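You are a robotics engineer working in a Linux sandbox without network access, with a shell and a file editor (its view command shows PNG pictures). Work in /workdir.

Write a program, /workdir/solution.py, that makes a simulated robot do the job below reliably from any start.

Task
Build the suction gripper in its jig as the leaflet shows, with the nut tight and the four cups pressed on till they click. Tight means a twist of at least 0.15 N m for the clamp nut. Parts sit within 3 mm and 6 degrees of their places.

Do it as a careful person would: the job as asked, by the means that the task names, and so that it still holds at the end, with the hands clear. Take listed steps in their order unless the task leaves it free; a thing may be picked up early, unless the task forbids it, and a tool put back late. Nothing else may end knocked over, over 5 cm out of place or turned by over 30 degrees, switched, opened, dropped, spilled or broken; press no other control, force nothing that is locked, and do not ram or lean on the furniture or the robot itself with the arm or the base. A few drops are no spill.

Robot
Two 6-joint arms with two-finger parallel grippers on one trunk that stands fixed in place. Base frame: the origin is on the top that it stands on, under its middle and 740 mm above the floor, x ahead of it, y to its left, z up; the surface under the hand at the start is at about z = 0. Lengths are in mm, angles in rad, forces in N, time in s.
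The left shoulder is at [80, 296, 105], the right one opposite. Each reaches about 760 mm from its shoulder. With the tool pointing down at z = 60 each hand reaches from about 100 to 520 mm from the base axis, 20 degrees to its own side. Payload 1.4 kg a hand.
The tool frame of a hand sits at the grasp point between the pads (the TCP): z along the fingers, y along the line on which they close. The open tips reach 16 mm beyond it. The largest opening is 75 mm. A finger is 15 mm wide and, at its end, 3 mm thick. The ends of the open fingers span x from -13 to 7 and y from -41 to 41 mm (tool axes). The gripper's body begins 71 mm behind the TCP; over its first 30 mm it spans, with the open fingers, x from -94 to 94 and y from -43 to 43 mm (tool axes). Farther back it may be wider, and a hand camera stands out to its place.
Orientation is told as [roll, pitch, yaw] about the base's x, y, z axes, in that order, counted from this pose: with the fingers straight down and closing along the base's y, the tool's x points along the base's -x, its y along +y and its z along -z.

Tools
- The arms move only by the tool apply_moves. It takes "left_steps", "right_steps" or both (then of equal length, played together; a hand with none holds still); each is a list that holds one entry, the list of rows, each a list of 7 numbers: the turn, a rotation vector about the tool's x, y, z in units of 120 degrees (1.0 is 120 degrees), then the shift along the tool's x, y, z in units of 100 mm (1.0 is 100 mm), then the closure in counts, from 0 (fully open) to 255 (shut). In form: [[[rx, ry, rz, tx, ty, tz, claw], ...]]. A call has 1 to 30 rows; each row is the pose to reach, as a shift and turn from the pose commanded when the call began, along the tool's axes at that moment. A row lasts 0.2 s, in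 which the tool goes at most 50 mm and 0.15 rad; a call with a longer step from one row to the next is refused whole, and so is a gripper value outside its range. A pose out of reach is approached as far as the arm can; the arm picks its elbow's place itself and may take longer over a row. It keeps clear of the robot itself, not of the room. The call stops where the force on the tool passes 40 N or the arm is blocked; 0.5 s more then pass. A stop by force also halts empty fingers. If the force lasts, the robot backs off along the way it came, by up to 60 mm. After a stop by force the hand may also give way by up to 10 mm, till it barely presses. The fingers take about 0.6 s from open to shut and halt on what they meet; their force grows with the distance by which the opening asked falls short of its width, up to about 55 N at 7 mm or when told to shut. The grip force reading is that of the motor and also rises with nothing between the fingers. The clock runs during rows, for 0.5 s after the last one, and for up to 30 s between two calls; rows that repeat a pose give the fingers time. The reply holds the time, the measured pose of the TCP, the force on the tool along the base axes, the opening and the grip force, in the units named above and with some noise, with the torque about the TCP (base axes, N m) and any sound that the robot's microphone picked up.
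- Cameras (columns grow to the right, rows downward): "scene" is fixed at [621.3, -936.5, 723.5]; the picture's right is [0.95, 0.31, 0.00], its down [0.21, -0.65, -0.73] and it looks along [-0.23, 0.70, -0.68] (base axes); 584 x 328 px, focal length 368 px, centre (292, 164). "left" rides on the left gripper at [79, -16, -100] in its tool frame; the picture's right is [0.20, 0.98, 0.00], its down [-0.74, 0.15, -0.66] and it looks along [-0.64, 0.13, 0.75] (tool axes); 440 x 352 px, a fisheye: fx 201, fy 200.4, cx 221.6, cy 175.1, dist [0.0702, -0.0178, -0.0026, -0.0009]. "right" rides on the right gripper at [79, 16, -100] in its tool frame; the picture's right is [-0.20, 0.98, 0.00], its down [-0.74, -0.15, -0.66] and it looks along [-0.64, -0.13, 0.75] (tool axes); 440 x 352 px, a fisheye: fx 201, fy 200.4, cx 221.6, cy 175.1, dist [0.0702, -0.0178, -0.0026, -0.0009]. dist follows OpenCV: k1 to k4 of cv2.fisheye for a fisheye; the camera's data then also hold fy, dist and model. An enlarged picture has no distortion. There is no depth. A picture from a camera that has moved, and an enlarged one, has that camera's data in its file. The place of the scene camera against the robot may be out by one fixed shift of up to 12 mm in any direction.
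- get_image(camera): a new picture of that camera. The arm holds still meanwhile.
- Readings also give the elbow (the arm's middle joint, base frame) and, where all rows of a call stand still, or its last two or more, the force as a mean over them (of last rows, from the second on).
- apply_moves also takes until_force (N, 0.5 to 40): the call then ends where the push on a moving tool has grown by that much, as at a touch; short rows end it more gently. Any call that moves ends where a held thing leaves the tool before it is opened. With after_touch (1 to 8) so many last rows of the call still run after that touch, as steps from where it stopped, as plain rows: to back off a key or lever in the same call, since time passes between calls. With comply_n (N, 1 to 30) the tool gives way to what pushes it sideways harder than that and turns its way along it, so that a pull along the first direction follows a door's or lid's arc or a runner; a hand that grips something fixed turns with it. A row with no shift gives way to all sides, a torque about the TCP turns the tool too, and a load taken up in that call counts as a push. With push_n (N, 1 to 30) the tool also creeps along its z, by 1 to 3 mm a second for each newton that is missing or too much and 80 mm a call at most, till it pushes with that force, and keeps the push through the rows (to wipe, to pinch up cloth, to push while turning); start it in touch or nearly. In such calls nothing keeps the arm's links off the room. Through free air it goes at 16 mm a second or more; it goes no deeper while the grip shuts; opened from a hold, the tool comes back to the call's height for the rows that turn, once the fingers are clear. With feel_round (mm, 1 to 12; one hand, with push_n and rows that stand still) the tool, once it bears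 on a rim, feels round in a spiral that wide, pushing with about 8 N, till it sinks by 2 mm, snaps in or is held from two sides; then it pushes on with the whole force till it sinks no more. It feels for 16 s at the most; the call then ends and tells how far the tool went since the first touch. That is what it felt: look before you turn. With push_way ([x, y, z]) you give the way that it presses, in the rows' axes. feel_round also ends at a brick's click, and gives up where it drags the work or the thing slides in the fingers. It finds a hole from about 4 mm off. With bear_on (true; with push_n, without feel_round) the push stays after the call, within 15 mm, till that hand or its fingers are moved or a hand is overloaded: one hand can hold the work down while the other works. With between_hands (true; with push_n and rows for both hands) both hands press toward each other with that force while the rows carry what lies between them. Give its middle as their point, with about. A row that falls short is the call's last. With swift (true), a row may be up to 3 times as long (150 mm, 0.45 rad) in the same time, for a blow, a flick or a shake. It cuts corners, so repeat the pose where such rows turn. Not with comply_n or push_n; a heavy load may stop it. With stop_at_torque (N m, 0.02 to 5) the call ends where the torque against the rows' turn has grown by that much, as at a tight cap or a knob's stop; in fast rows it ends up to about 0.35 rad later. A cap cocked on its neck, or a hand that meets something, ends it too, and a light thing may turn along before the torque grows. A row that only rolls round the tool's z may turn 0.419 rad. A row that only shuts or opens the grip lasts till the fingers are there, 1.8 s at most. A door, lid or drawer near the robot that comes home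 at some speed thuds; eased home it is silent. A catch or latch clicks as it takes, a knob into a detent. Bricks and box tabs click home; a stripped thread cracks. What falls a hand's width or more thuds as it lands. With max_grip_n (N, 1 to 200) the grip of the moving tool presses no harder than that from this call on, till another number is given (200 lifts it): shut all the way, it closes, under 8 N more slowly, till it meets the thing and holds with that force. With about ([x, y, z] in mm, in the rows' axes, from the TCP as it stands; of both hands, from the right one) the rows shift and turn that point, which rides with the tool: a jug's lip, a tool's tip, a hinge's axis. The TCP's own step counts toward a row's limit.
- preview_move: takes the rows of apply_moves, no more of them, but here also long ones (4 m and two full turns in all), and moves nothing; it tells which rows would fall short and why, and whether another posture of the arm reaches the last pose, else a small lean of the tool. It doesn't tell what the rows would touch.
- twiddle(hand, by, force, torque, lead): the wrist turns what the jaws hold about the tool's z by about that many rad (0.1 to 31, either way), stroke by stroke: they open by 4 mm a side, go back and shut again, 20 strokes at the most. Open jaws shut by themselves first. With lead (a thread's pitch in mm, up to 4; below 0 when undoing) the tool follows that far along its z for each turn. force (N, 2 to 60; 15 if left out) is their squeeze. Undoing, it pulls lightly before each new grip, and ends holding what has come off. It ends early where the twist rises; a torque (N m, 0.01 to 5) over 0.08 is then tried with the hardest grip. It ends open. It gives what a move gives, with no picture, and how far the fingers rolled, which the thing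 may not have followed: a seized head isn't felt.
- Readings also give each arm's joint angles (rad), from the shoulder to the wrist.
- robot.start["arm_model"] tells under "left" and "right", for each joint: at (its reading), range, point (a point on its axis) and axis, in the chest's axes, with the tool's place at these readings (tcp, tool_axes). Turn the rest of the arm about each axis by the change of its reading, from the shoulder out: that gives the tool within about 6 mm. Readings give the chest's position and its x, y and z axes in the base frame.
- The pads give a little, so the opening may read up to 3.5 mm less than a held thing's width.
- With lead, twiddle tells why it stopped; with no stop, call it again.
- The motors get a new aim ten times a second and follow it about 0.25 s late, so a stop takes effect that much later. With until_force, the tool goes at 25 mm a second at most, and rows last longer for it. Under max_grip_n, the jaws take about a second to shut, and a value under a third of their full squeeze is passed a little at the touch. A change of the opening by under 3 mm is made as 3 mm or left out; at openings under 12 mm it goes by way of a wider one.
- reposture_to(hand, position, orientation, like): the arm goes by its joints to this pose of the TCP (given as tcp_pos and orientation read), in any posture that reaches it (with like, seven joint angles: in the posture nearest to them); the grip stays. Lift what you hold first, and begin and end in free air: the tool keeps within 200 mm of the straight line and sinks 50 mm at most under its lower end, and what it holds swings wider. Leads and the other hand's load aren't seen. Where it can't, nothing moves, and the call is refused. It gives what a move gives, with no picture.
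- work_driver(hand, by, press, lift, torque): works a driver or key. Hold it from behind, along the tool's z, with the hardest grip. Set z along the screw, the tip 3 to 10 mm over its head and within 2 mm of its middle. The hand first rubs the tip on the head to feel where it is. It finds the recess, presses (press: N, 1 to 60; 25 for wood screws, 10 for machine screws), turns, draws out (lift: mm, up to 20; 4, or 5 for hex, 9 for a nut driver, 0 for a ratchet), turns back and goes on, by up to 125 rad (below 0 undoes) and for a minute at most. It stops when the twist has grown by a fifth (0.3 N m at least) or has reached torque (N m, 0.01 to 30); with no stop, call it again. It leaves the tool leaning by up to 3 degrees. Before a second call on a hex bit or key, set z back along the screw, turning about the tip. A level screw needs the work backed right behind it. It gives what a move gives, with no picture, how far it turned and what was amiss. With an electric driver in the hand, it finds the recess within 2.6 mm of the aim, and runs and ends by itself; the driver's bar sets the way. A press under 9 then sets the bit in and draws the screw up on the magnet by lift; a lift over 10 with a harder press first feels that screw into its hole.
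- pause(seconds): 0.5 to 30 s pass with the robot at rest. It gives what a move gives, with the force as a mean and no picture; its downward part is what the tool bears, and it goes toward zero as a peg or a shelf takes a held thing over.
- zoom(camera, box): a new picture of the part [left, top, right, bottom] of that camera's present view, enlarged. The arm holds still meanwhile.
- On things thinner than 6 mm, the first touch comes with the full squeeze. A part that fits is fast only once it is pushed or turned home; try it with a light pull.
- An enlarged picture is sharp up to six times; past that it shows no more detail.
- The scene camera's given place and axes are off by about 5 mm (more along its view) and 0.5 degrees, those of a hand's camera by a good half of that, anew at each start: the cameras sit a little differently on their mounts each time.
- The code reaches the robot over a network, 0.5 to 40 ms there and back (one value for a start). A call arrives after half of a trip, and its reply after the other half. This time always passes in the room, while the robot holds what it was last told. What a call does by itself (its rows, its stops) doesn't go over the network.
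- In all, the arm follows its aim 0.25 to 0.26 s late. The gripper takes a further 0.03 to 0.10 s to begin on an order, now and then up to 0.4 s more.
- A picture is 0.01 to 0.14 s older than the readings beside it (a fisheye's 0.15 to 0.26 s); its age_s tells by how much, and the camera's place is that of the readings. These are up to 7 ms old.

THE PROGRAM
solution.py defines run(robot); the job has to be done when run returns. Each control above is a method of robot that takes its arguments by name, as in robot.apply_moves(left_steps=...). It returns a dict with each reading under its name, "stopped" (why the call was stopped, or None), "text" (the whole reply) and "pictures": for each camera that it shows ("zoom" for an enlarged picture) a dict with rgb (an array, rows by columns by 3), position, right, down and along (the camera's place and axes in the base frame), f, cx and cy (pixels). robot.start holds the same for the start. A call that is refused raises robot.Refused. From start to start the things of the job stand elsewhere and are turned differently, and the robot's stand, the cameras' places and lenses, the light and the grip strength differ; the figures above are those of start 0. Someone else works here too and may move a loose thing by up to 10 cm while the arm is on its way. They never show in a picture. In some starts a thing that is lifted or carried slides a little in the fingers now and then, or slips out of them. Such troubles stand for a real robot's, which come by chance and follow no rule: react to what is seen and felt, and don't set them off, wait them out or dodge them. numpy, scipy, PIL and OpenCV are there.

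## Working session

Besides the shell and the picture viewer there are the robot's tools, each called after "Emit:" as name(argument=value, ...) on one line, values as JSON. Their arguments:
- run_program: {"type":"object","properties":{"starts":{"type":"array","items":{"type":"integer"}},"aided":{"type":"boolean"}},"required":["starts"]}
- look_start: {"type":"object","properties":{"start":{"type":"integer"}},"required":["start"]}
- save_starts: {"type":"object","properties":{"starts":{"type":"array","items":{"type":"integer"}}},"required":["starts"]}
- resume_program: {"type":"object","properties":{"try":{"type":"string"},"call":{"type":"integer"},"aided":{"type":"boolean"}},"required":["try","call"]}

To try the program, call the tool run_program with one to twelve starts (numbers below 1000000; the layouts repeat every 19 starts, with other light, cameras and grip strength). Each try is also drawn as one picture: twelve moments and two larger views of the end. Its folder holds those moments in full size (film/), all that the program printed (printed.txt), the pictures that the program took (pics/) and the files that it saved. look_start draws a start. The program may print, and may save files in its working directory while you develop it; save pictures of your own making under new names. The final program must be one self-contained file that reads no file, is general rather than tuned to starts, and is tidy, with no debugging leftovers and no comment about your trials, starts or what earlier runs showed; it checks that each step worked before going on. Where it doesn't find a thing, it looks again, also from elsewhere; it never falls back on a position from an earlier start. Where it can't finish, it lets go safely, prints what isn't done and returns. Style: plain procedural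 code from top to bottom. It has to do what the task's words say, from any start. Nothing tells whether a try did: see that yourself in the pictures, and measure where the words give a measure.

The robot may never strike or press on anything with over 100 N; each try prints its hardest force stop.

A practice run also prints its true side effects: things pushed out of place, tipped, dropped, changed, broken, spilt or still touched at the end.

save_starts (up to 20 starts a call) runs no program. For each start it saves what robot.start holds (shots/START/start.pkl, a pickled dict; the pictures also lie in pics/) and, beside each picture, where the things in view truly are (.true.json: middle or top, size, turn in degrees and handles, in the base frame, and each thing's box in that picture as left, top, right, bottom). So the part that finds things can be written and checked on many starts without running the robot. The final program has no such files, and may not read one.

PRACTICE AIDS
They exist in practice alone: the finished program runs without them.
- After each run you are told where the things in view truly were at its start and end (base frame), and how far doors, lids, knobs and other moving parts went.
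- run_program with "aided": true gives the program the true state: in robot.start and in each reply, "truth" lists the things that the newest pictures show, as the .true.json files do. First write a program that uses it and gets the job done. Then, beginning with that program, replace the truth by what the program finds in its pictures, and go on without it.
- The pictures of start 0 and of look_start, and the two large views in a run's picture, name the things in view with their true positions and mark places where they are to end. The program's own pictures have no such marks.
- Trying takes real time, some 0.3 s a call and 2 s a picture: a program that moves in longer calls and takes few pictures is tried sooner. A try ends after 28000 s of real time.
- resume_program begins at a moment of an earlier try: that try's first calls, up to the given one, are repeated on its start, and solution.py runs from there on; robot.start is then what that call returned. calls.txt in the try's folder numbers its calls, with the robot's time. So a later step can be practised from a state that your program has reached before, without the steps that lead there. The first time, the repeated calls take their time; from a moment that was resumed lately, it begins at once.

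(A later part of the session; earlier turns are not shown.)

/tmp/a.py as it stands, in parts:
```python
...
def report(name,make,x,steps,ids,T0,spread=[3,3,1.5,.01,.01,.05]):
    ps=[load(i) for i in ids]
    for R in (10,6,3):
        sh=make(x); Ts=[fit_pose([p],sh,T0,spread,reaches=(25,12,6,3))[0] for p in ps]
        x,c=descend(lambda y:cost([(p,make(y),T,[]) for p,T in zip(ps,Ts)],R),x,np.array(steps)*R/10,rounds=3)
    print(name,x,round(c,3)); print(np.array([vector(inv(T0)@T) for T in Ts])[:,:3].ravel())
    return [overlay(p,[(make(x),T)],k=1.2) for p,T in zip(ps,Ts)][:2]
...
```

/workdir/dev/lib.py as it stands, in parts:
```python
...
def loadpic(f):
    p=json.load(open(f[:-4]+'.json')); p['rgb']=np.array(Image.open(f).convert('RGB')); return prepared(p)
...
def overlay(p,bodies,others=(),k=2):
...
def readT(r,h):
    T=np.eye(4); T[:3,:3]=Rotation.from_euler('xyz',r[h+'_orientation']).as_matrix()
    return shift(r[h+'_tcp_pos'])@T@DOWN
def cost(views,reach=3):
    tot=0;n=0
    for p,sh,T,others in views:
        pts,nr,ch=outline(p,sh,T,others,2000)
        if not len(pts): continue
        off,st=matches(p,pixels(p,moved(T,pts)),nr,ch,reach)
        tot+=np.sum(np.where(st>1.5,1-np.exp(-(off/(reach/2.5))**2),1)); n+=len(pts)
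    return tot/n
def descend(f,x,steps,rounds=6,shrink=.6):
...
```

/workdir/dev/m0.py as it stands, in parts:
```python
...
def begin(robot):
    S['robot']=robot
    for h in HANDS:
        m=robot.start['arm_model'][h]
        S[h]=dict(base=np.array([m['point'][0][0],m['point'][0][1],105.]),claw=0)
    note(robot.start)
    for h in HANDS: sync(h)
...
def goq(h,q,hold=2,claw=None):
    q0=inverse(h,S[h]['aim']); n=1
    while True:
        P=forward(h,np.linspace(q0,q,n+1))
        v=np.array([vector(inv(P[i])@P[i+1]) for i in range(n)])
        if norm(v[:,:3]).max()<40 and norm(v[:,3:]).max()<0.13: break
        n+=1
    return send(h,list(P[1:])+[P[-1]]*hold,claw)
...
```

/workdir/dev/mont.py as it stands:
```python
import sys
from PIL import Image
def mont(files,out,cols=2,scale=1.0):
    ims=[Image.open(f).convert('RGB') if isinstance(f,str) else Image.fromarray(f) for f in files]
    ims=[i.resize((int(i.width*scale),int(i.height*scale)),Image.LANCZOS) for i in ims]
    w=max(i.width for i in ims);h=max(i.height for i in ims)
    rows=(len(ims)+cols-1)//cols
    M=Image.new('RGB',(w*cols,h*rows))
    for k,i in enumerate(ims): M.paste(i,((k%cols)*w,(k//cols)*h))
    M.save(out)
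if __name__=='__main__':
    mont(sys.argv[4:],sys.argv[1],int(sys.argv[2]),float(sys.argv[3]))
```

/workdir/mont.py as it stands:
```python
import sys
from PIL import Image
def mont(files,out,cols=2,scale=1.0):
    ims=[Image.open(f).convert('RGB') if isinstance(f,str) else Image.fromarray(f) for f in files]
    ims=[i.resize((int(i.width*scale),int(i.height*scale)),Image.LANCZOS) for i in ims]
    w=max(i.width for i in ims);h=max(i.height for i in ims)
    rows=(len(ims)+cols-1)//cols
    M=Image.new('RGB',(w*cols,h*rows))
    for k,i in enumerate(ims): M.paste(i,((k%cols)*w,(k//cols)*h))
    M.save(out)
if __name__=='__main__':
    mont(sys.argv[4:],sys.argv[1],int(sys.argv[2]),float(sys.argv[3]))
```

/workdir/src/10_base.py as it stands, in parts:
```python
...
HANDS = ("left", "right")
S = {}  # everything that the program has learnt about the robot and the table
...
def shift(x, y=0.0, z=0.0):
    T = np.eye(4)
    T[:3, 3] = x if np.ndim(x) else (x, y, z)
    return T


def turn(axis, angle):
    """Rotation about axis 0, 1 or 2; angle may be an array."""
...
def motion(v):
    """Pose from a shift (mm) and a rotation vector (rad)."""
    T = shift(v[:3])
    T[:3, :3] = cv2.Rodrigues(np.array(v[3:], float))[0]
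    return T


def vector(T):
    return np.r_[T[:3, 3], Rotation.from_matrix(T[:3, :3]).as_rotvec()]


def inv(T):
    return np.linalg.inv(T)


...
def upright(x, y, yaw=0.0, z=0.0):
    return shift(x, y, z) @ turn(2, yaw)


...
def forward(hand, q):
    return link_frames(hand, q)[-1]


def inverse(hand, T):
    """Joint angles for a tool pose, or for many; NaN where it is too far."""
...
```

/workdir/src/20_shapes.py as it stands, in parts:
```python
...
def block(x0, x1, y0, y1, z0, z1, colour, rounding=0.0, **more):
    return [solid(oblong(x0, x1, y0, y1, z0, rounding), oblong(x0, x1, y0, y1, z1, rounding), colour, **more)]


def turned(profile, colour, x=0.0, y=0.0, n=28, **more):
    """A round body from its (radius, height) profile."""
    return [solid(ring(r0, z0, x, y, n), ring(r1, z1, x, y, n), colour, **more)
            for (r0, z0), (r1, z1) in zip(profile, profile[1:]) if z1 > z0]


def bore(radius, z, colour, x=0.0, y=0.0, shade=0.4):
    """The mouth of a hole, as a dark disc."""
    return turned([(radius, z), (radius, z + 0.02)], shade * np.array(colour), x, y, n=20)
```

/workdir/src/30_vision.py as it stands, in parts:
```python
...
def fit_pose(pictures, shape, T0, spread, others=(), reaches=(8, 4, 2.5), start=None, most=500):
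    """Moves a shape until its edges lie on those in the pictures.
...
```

View /tmp/a.png

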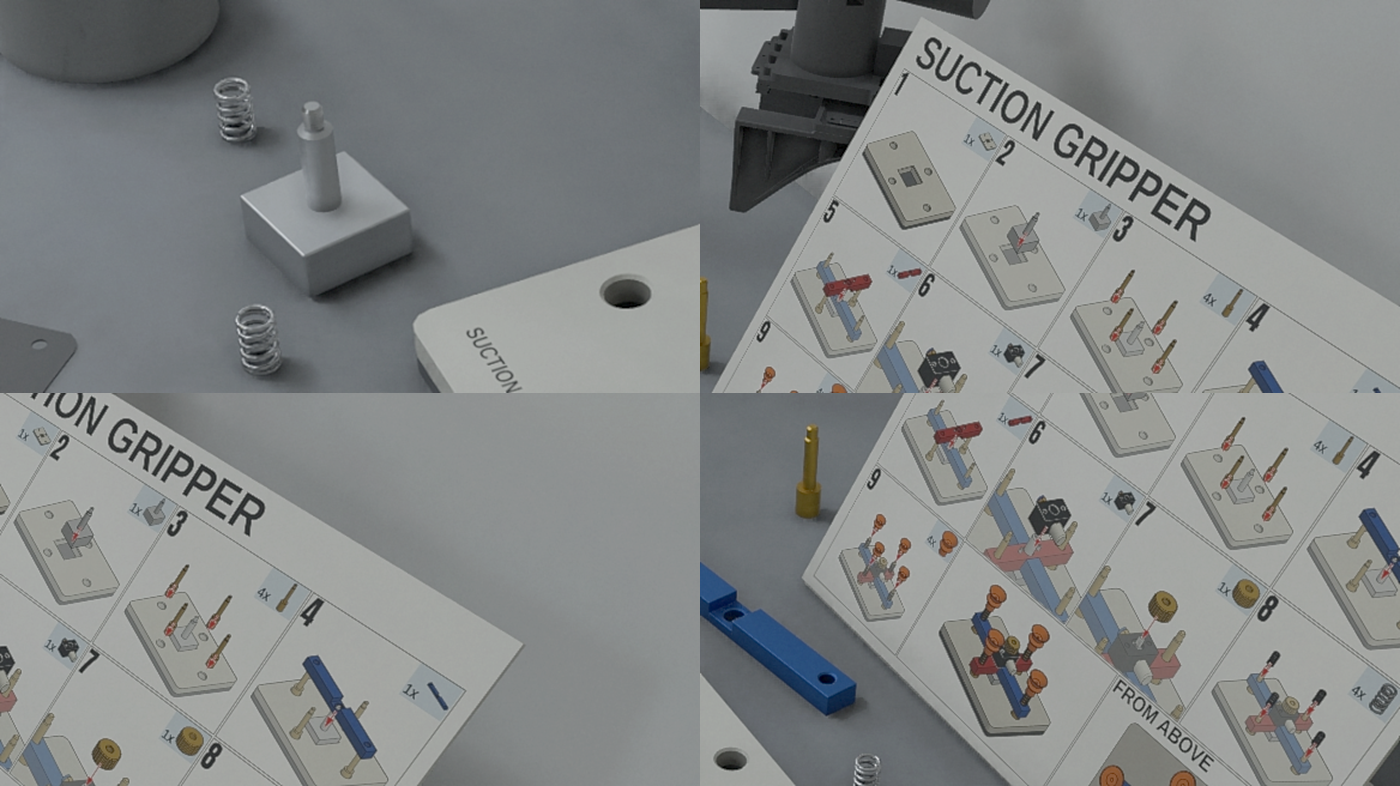

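```bash
cd /workdir; cat > /tmp/d.py <<'E'
import sys; sys.argv.append('x')
exec(open('/tmp/a.py').read())
def load(n):
    run='011' if n>=1000 else '007'; n%=1000
    p=loadpic(f'runs/{run}_start0/pics/{n:03d}_zoom.png'); q=inverse(h,p['told']@inv(K))
    p['pose']=shift(S[h]['base'])@motion([-15.72,-1.31,.34,-.00246,-.00787,0])@shift(-S[h]['base'])@forward(h,q+np.array([1.87,3.98,6.35,-57.45,4.74,26.02])/1000)@motion([-7.26,-4.53,6.08,.0003,-.001,.0009])@K
    return p
def lying(profile,colour,z,n=20,**k):
    return turned(profile,colour,n=n,frame=shift(0,0,z)@turn(1,np.pi/2),**k)
ims=[]
def short(x):
    return (block(-12,12,-75,-x[0],0,16,RED)+block(-12,12,x[0],75,0,16,RED)+block(-12,12,-x[0],x[0],x[1],16,RED)+bore(x[2],16,RED)+bore(x[3],16,RED,0,60)+bore(x[3],16,RED,0,-60)
      +turned([(x[5],16),(x[5],22)],STEEL,0,x[4],n=10)+turned([(x[5],16),(x[5],22)],STEEL,0,-x[4],n=10))
ims+=report('short',short,[12.5,8,7,5.5,17,2.3],[.5,.5,.4,.4,1,.3],[25,31,37],upright(590,-234,np.radians(49)))
def ej(x):
    return (block(-x[0],x[0],-24,24,0,22,BLACK,rounding=x[1])+lying([(x[2],x[0]),(x[2],x[3]-1),(x[2]-1,x[3])],WHITE,x[4])
      +lying([(x[5],x[3]-67+3),(x[5],-x[0])],BRASS,x[4],n=6)+lying([(x[5],x[3]-67),(x[5],x[3]-67+3)],(40,80,150),x[4])
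      +bore(x[6],22,BLACK)+bore(x[7],22,BLACK,0,x[8])+bore(x[7],22,BLACK,0,-x[8]))
ims+=report('ej',ej,[15,3,8,37,11,5.5,7,3,17],[1,1,.5,1,1,.5,.4,.3,1],[43,48,54],upright(471,-349,np.radians(50))@shift(-3.5,0,0))
ims+=report('nut',lambda x:turned([(x[5],0),(x[5],x[4]),(x[0],x[4]),(x[0],x[1]),(x[2],18)],BRASS,step=1.5)+bore(x[3],18,BRASS),[14.7,17,13.5,4.5,6,9],[.3,.5,.3,.3,1,1],[1043,1047,66],upright(606,-361))
def long_(x):
    return (block(-110,-x[0],-12,12,0,16,BLUE)+block(x[0],110,-12,12,0,16,BLUE)+block(-x[0],x[0],-12,12,0,x[1],BLUE)+bore(x[2],x[1],BLUE)+bore(5.5,16,BLUE,95)+bore(5.5,16,BLUE,-95))
ims+=report('long',long_,[12.5,8,7],[.5,.5,.4],[106,111,117],upright(363,-3,np.radians(-36)))
# hub from the scene zoom
p=loadpic('runs/001_start0/pics/007_zoom.png')
HUB=(125,127,128)
def hub(x): return block(-25,25,-25,25,0,x[0],HUB)+turned([(x[1],x[0]),(x[1],x[2]),(x[3],x[2]+x[4]),(x[3],68),(x[3]-1,69)],HUB,step=1.5)
x=np.array([22,6.5,58,4,1.]); T=upright(162,-117,np.radians(-34))
T=fit_pose([p],hub(x),T,[15,15,.1,.001,.001,.03],reaches=(30,15,8,4))[0]
for R in (6,3):
    x,c=descend(lambda y:cost([(p,hub(y),T,[])],R),x,[.5,.2,.5,.2,.3],rounds=3)
    T=fit_pose([p],hub(x),T,[15,15,.1,.001,.001,.03],reaches=(8,4,2))[0]
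print('hub',x,c,vector(T))
ims.append(overlay(p,[(hub(x),T)],k=2.4)[100:628,380:908])
mont(ims,'/tmp/a.png',3,.9)
E
python3 /tmp/d.py
```

```text
short [12.57  8.63  7.76  5.59 16.9   2.55] 0.301
[-0.68 -1.28 -2.13  0.2   0.04 -1.2  -1.87  1.   -1.51]
ej [15.    3.22  7.74 38.   11.22  5.6   7.31  2.82 17.  ] 0.186
[-3.5   0.63 -1.63 -3.74  0.53 -2.41 -2.14  1.02 -1.48]
nut [14.83 17.04 13.98  4.88  5.22  8.28] 0.534
[-0.41 -1.33  0.89 -4.22  1.14  1.29 -2.89 -1.77  1.03]
long [12.54  7.48  7.66] 0.227
[-1.62  0.64 -3.54 -1.3   1.48 -3.3  -2.35  1.1  -2.31]
hub [22.68  6.89 57.68  3.35  0.51] 0.34405626193174543 [ 174.51 -129.45   -0.01    0.     -0.     -0.59]
```

View /tmp/a.png

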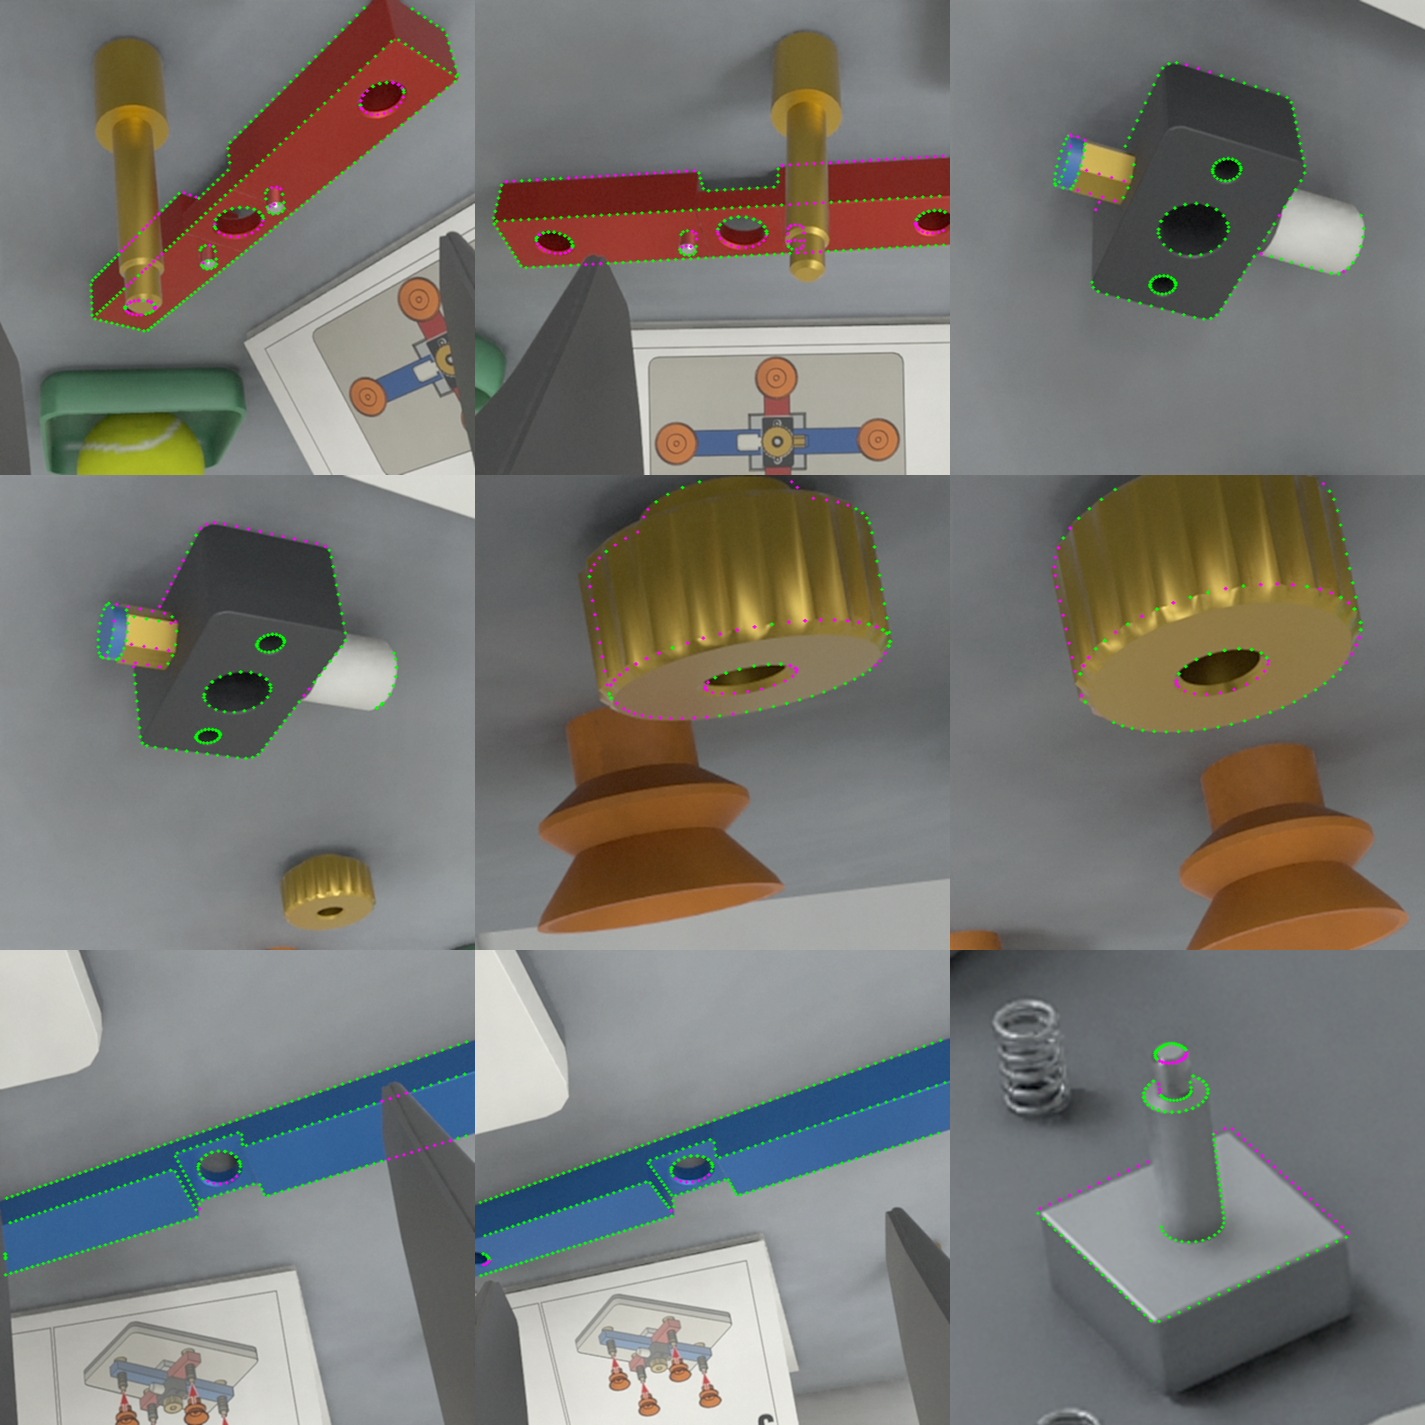

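```bash
cd /workdir
cat > dev/truth.py <<'E'
import glob,json,collections,numpy as np
def layouts():
    L=collections.defaultdict(list)
    for f in glob.glob('/workdir/shots/*/pics/*.true.json'):
        s=int(f.split('/')[3])%19
        d=json.load(open(f))
        for t in (d if isinstance(d,list) else d['things']):
            if not any(u['name']==t['name'] and np.hypot(*(np.array(u['centre'])-t['centre'])[:2])<8 for u in L[s]): L[s].append(t)
    return L
E
python3 - <<'E'
exec(open('dev/truth.py').read())
L=layouts()
print({t['name']:t['size'] for s in L for t in L[s]})
for s in sorted(L):
    c=json.load(open(sorted(glob.glob(f'shots/{s}/pics/000_scene.json')+glob.glob(f'shots/{s+19}/pics/000_scene.json'))[0]))
    print(s,len(L[s]),[(t['name'][:7],[int(v) for v in t['centre'][:2]],int(t['yaw'])) for t in L[s] if not any(k in t['name'] for k in('cup','spring','arm','hub','nut','ejector'))],[int(v) for v in c['position']])
E
```

```text
{'long arm': [220.0, 24.0, 16.0], 'short arm': [24.0, 150.0, 22.0], 'vacuum ejector': [67.0, 48.0, 22.0], 'cup stem': [18.0, 18.0, 71.0], 'coil spring': [16.0, 16.0, 24.0], 'clamp nut': [30.0, 30.0, 18.0], 'suction cup': [40.0, 40.0, 31.0], 'square hub': [50.0, 50.0, 69.0], 'assembly jig': [240.0, 164.0, 23.0], 'leaflet': [420.0, 193.0, 265.0], 'tennis ball': [66.0, 66.0, 66.0]}
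0 16 [] [621, -936, 723]
1 19 [('leaflet', [521, 179], -47), ('assembl', [329, -95], -45), ('tennis ', [724, -233], 134)] [412, -1192, 1515]
2 18 [('leaflet', [550, 34], -48)] [513, -1064, 743]
3 16 [] [-233, -972, 439]
4 16 [] [-166, -61, 930]
5 16 [] [308, -920, 861]
6 16 [] [451, -979, 718]
7 16 [('assembl', [364, -202], -45)] [120, -256, 1054]
8 16 [] [-352, 192, 743]
9 16 [] [-340, 261, 739]
10 16 [] [343, -952, 812]
11 16 [] [686, -1156, 341]
12 16 [] [114, -379, 1061]
13 16 [] [533, -913, 882]
14 16 [] [84, -475, 1373]
15 16 [] [-260, 1098, 1108]
16 18 [('assembl', [400, -166], -45)] [545, -1066, 692]
17 16 [] [136, -343, 1122]
18 16 [] [442, -1113, 722]
```

```bash
cd /workdir; python3 - <<'E'
exec(open('dev/lib.py').read())
for s in [0,1,2,3,4,5,25,7,8,9,29,11,12,13,14,15,16,17,18]:
    r=pickle.load(open(f'shots/{s}/start.pkl','rb'))
    print(s,*[(np.array(r[h+'_tcp_pos']).round().astype(int).tolist(),inverse(h,readT(r,h)).round(1).tolist()) for h in HANDS])
for q in [(-1.4,-.2,1.5,1.3,0,0),(-1.4,-.4,1.9,1.3,0,0),(-1.4,-.6,2.0,1.4,0,0)]: print(forward('right',np.array(q))[:3,3])
print(r['arm_model']['left']['range'], r.keys())
E
```

```text
0 ([390, 218, 119], [-0.2, 0.4, 1.3, 1.4, 0.0, -0.2]) ([158, -538, 124], [-1.0, 0.0, 1.8, 1.3, 0.0, -1.0])
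1 ([300, 241, 126], [-0.2, 0.1, 1.8, 1.3, 0.0, -0.2]) ([400, -292, 125], [0.0, 0.4, 1.3, 1.4, -0.0, 0.0])
2 ([307, 293, 128], [-0.0, 0.1, 1.7, 1.3, 0.0, -0.0]) ([186, -628, 117], [-1.1, 0.4, 1.4, 1.4, 0.0, -1.1])
3 ([398, 292, 117], [-0.0, 0.4, 1.3, 1.4, 0.0, -0.0]) ([400, -293, 124], [0.0, 0.4, 1.3, 1.4, -0.0, 0.0])
4 ([389, 218, 133], [-0.2, 0.4, 1.3, 1.4, 0.0, -0.2]) ([169, -533, 122], [-1.0, 0.0, 1.8, 1.3, 0.0, -1.0])
5 ([308, 293, 122], [-0.0, 0.1, 1.8, 1.3, 0.0, -0.0]) ([189, -629, 116], [-1.1, 0.4, 1.4, 1.4, 0.0, -1.1])
25 ([301, 241, 116], [-0.2, 0.1, 1.8, 1.3, 0.0, -0.2]) ([401, -293, 123], [0.0, 0.4, 1.3, 1.4, -0.0, 0.0])
7 ([307, 292, 130], [-0.0, 0.1, 1.7, 1.3, 0.0, -0.0]) ([400, -293, 123], [0.0, 0.4, 1.3, 1.4, -0.0, 0.0])
8 ([299, 242, 128], [-0.2, 0.1, 1.8, 1.3, 0.0, -0.2]) ([399, -292, 124], [0.0, 0.4, 1.3, 1.4, -0.0, 0.0])
9 ([398, 292, 113], [-0.0, 0.4, 1.3, 1.4, 0.0, -0.0]) ([186, -525, 122], [-0.9, 0.1, 1.8, 1.3, 0.0, -0.9])
29 ([388, 220, 126], [-0.2, 0.4, 1.3, 1.4, 0.0, -0.2]) ([165, -533, 122], [-1.0, 0.0, 1.8, 1.3, 0.0, -1.0])
11 ([308, 293, 139], [-0.0, 0.1, 1.7, 1.4, 0.0, -0.0]) ([400, -292, 122], [0.0, 0.4, 1.3, 1.4, -0.0, 0.0])
12 ([307, 292, 126], [-0.0, 0.1, 1.8, 1.3, 0.0, -0.0]) ([399, -294, 123], [0.0, 0.4, 1.3, 1.4, -0.0, 0.0])
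13 ([308, 293, 116], [-0.0, 0.1, 1.8, 1.3, 0.0, -0.0]) ([187, -628, 116], [-1.1, 0.4, 1.4, 1.4, 0.0, -1.1])
14 ([389, 219, 129], [-0.2, 0.4, 1.3, 1.4, 0.0, -0.2]) ([399, -292, 123], [0.0, 0.4, 1.3, 1.4, -0.0, 0.0])
15 ([398, 292, 108], [-0.0, 0.4, 1.4, 1.3, 0.0, -0.0]) ([400, -294, 122], [0.0, 0.4, 1.3, 1.4, -0.0, 0.0])
16 ([400, 292, 116], [-0.0, 0.4, 1.3, 1.4, 0.0, -0.0]) ([400, -292, 122], [0.0, 0.4, 1.3, 1.4, -0.0, 0.0])
17 ([311, 293, 180], [-0.0, -0.4, 1.9, 1.1, 0.0, -0.0]) ([173, -530, 122], [-1.0, 0.1, 1.8, 1.3, 0.0, -1.0])
18 ([389, 220, 127], [-0.2, 0.4, 1.3, 1.4, 0.0, -0.2]) ([188, -628, 116], [-1.1, 0.4, 1.4, 1.4, 0.0, -1.1])
[ 106.52 -569.71  258.58]
[  93.37 -493.49  184.28]
[  84.   -439.12  182.6 ]
[[-2.58309, 3.01942], [-1.53589, 2.05949], [0.0, 0.0], [0.03491, 3.05433], [-1.53589, 1.53589], [0.03491, 3.10669], [-2.05949, 2.05949]] dict_keys(['stopped', 'text', 't', 'left_tcp_pos', 'left_orientation', 'left_wrist_force', 'left_ft_torque', 'left_finger_gap', 'left_grasp_force', 'left_joint angles', 'left_elbow', 'right_tcp_pos', 'right_orientation', 'right_wrist_force', 'right_ft_torque', 'right_finger_gap', 'right_grasp_force', 'right_joint angles', 'right_elbow', 'chest position', 'chest axes', 'pictures', 'arm_model'])
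```

```bash
cd /workdir; cat src/10_base.py dev/m0.py > solution.py; cat >> solution.py <<'E'

def run(robot):
    import time
    begin(robot)
    for h,sg in (('left',1),('right',-1)):
        q=np.array([S[h]['q'][0],-.4,1.9,1.3,0,0]); goq(h,q,hold=0)
        q[0]=sg*1.5; goq(h,q)
    full=robot.get_image(camera='scene')['pictures']['scene']
    H,W=full['rgb'].shape[:2]; tiles=[]
    for j in range(4):
        for i in range(4):
            tiles.append(robot.zoom(camera='scene',box=[i*W//4,j*H//4,(i+1)*W//4,(j+1)*H//4])['pictures']['zoom'])
    print(full['f'],full['cx'],full['cy'],full['rgb'].shape,[(t['f'],t['cx'],t['cy'],t['rgb'].shape) for t in tiles[:6]])
    big=dict(tiles[0],rgb=np.vstack([np.hstack([t['rgb'] for t in tiles[4*j:4*j+4]]) for j in range(4)]))
    pickle.dump(dict(full=full,big=big,q={h:S[h]['q'] for h in HANDS}),open('scene.pkl','wb'))
E
```

```text
(no output)
```

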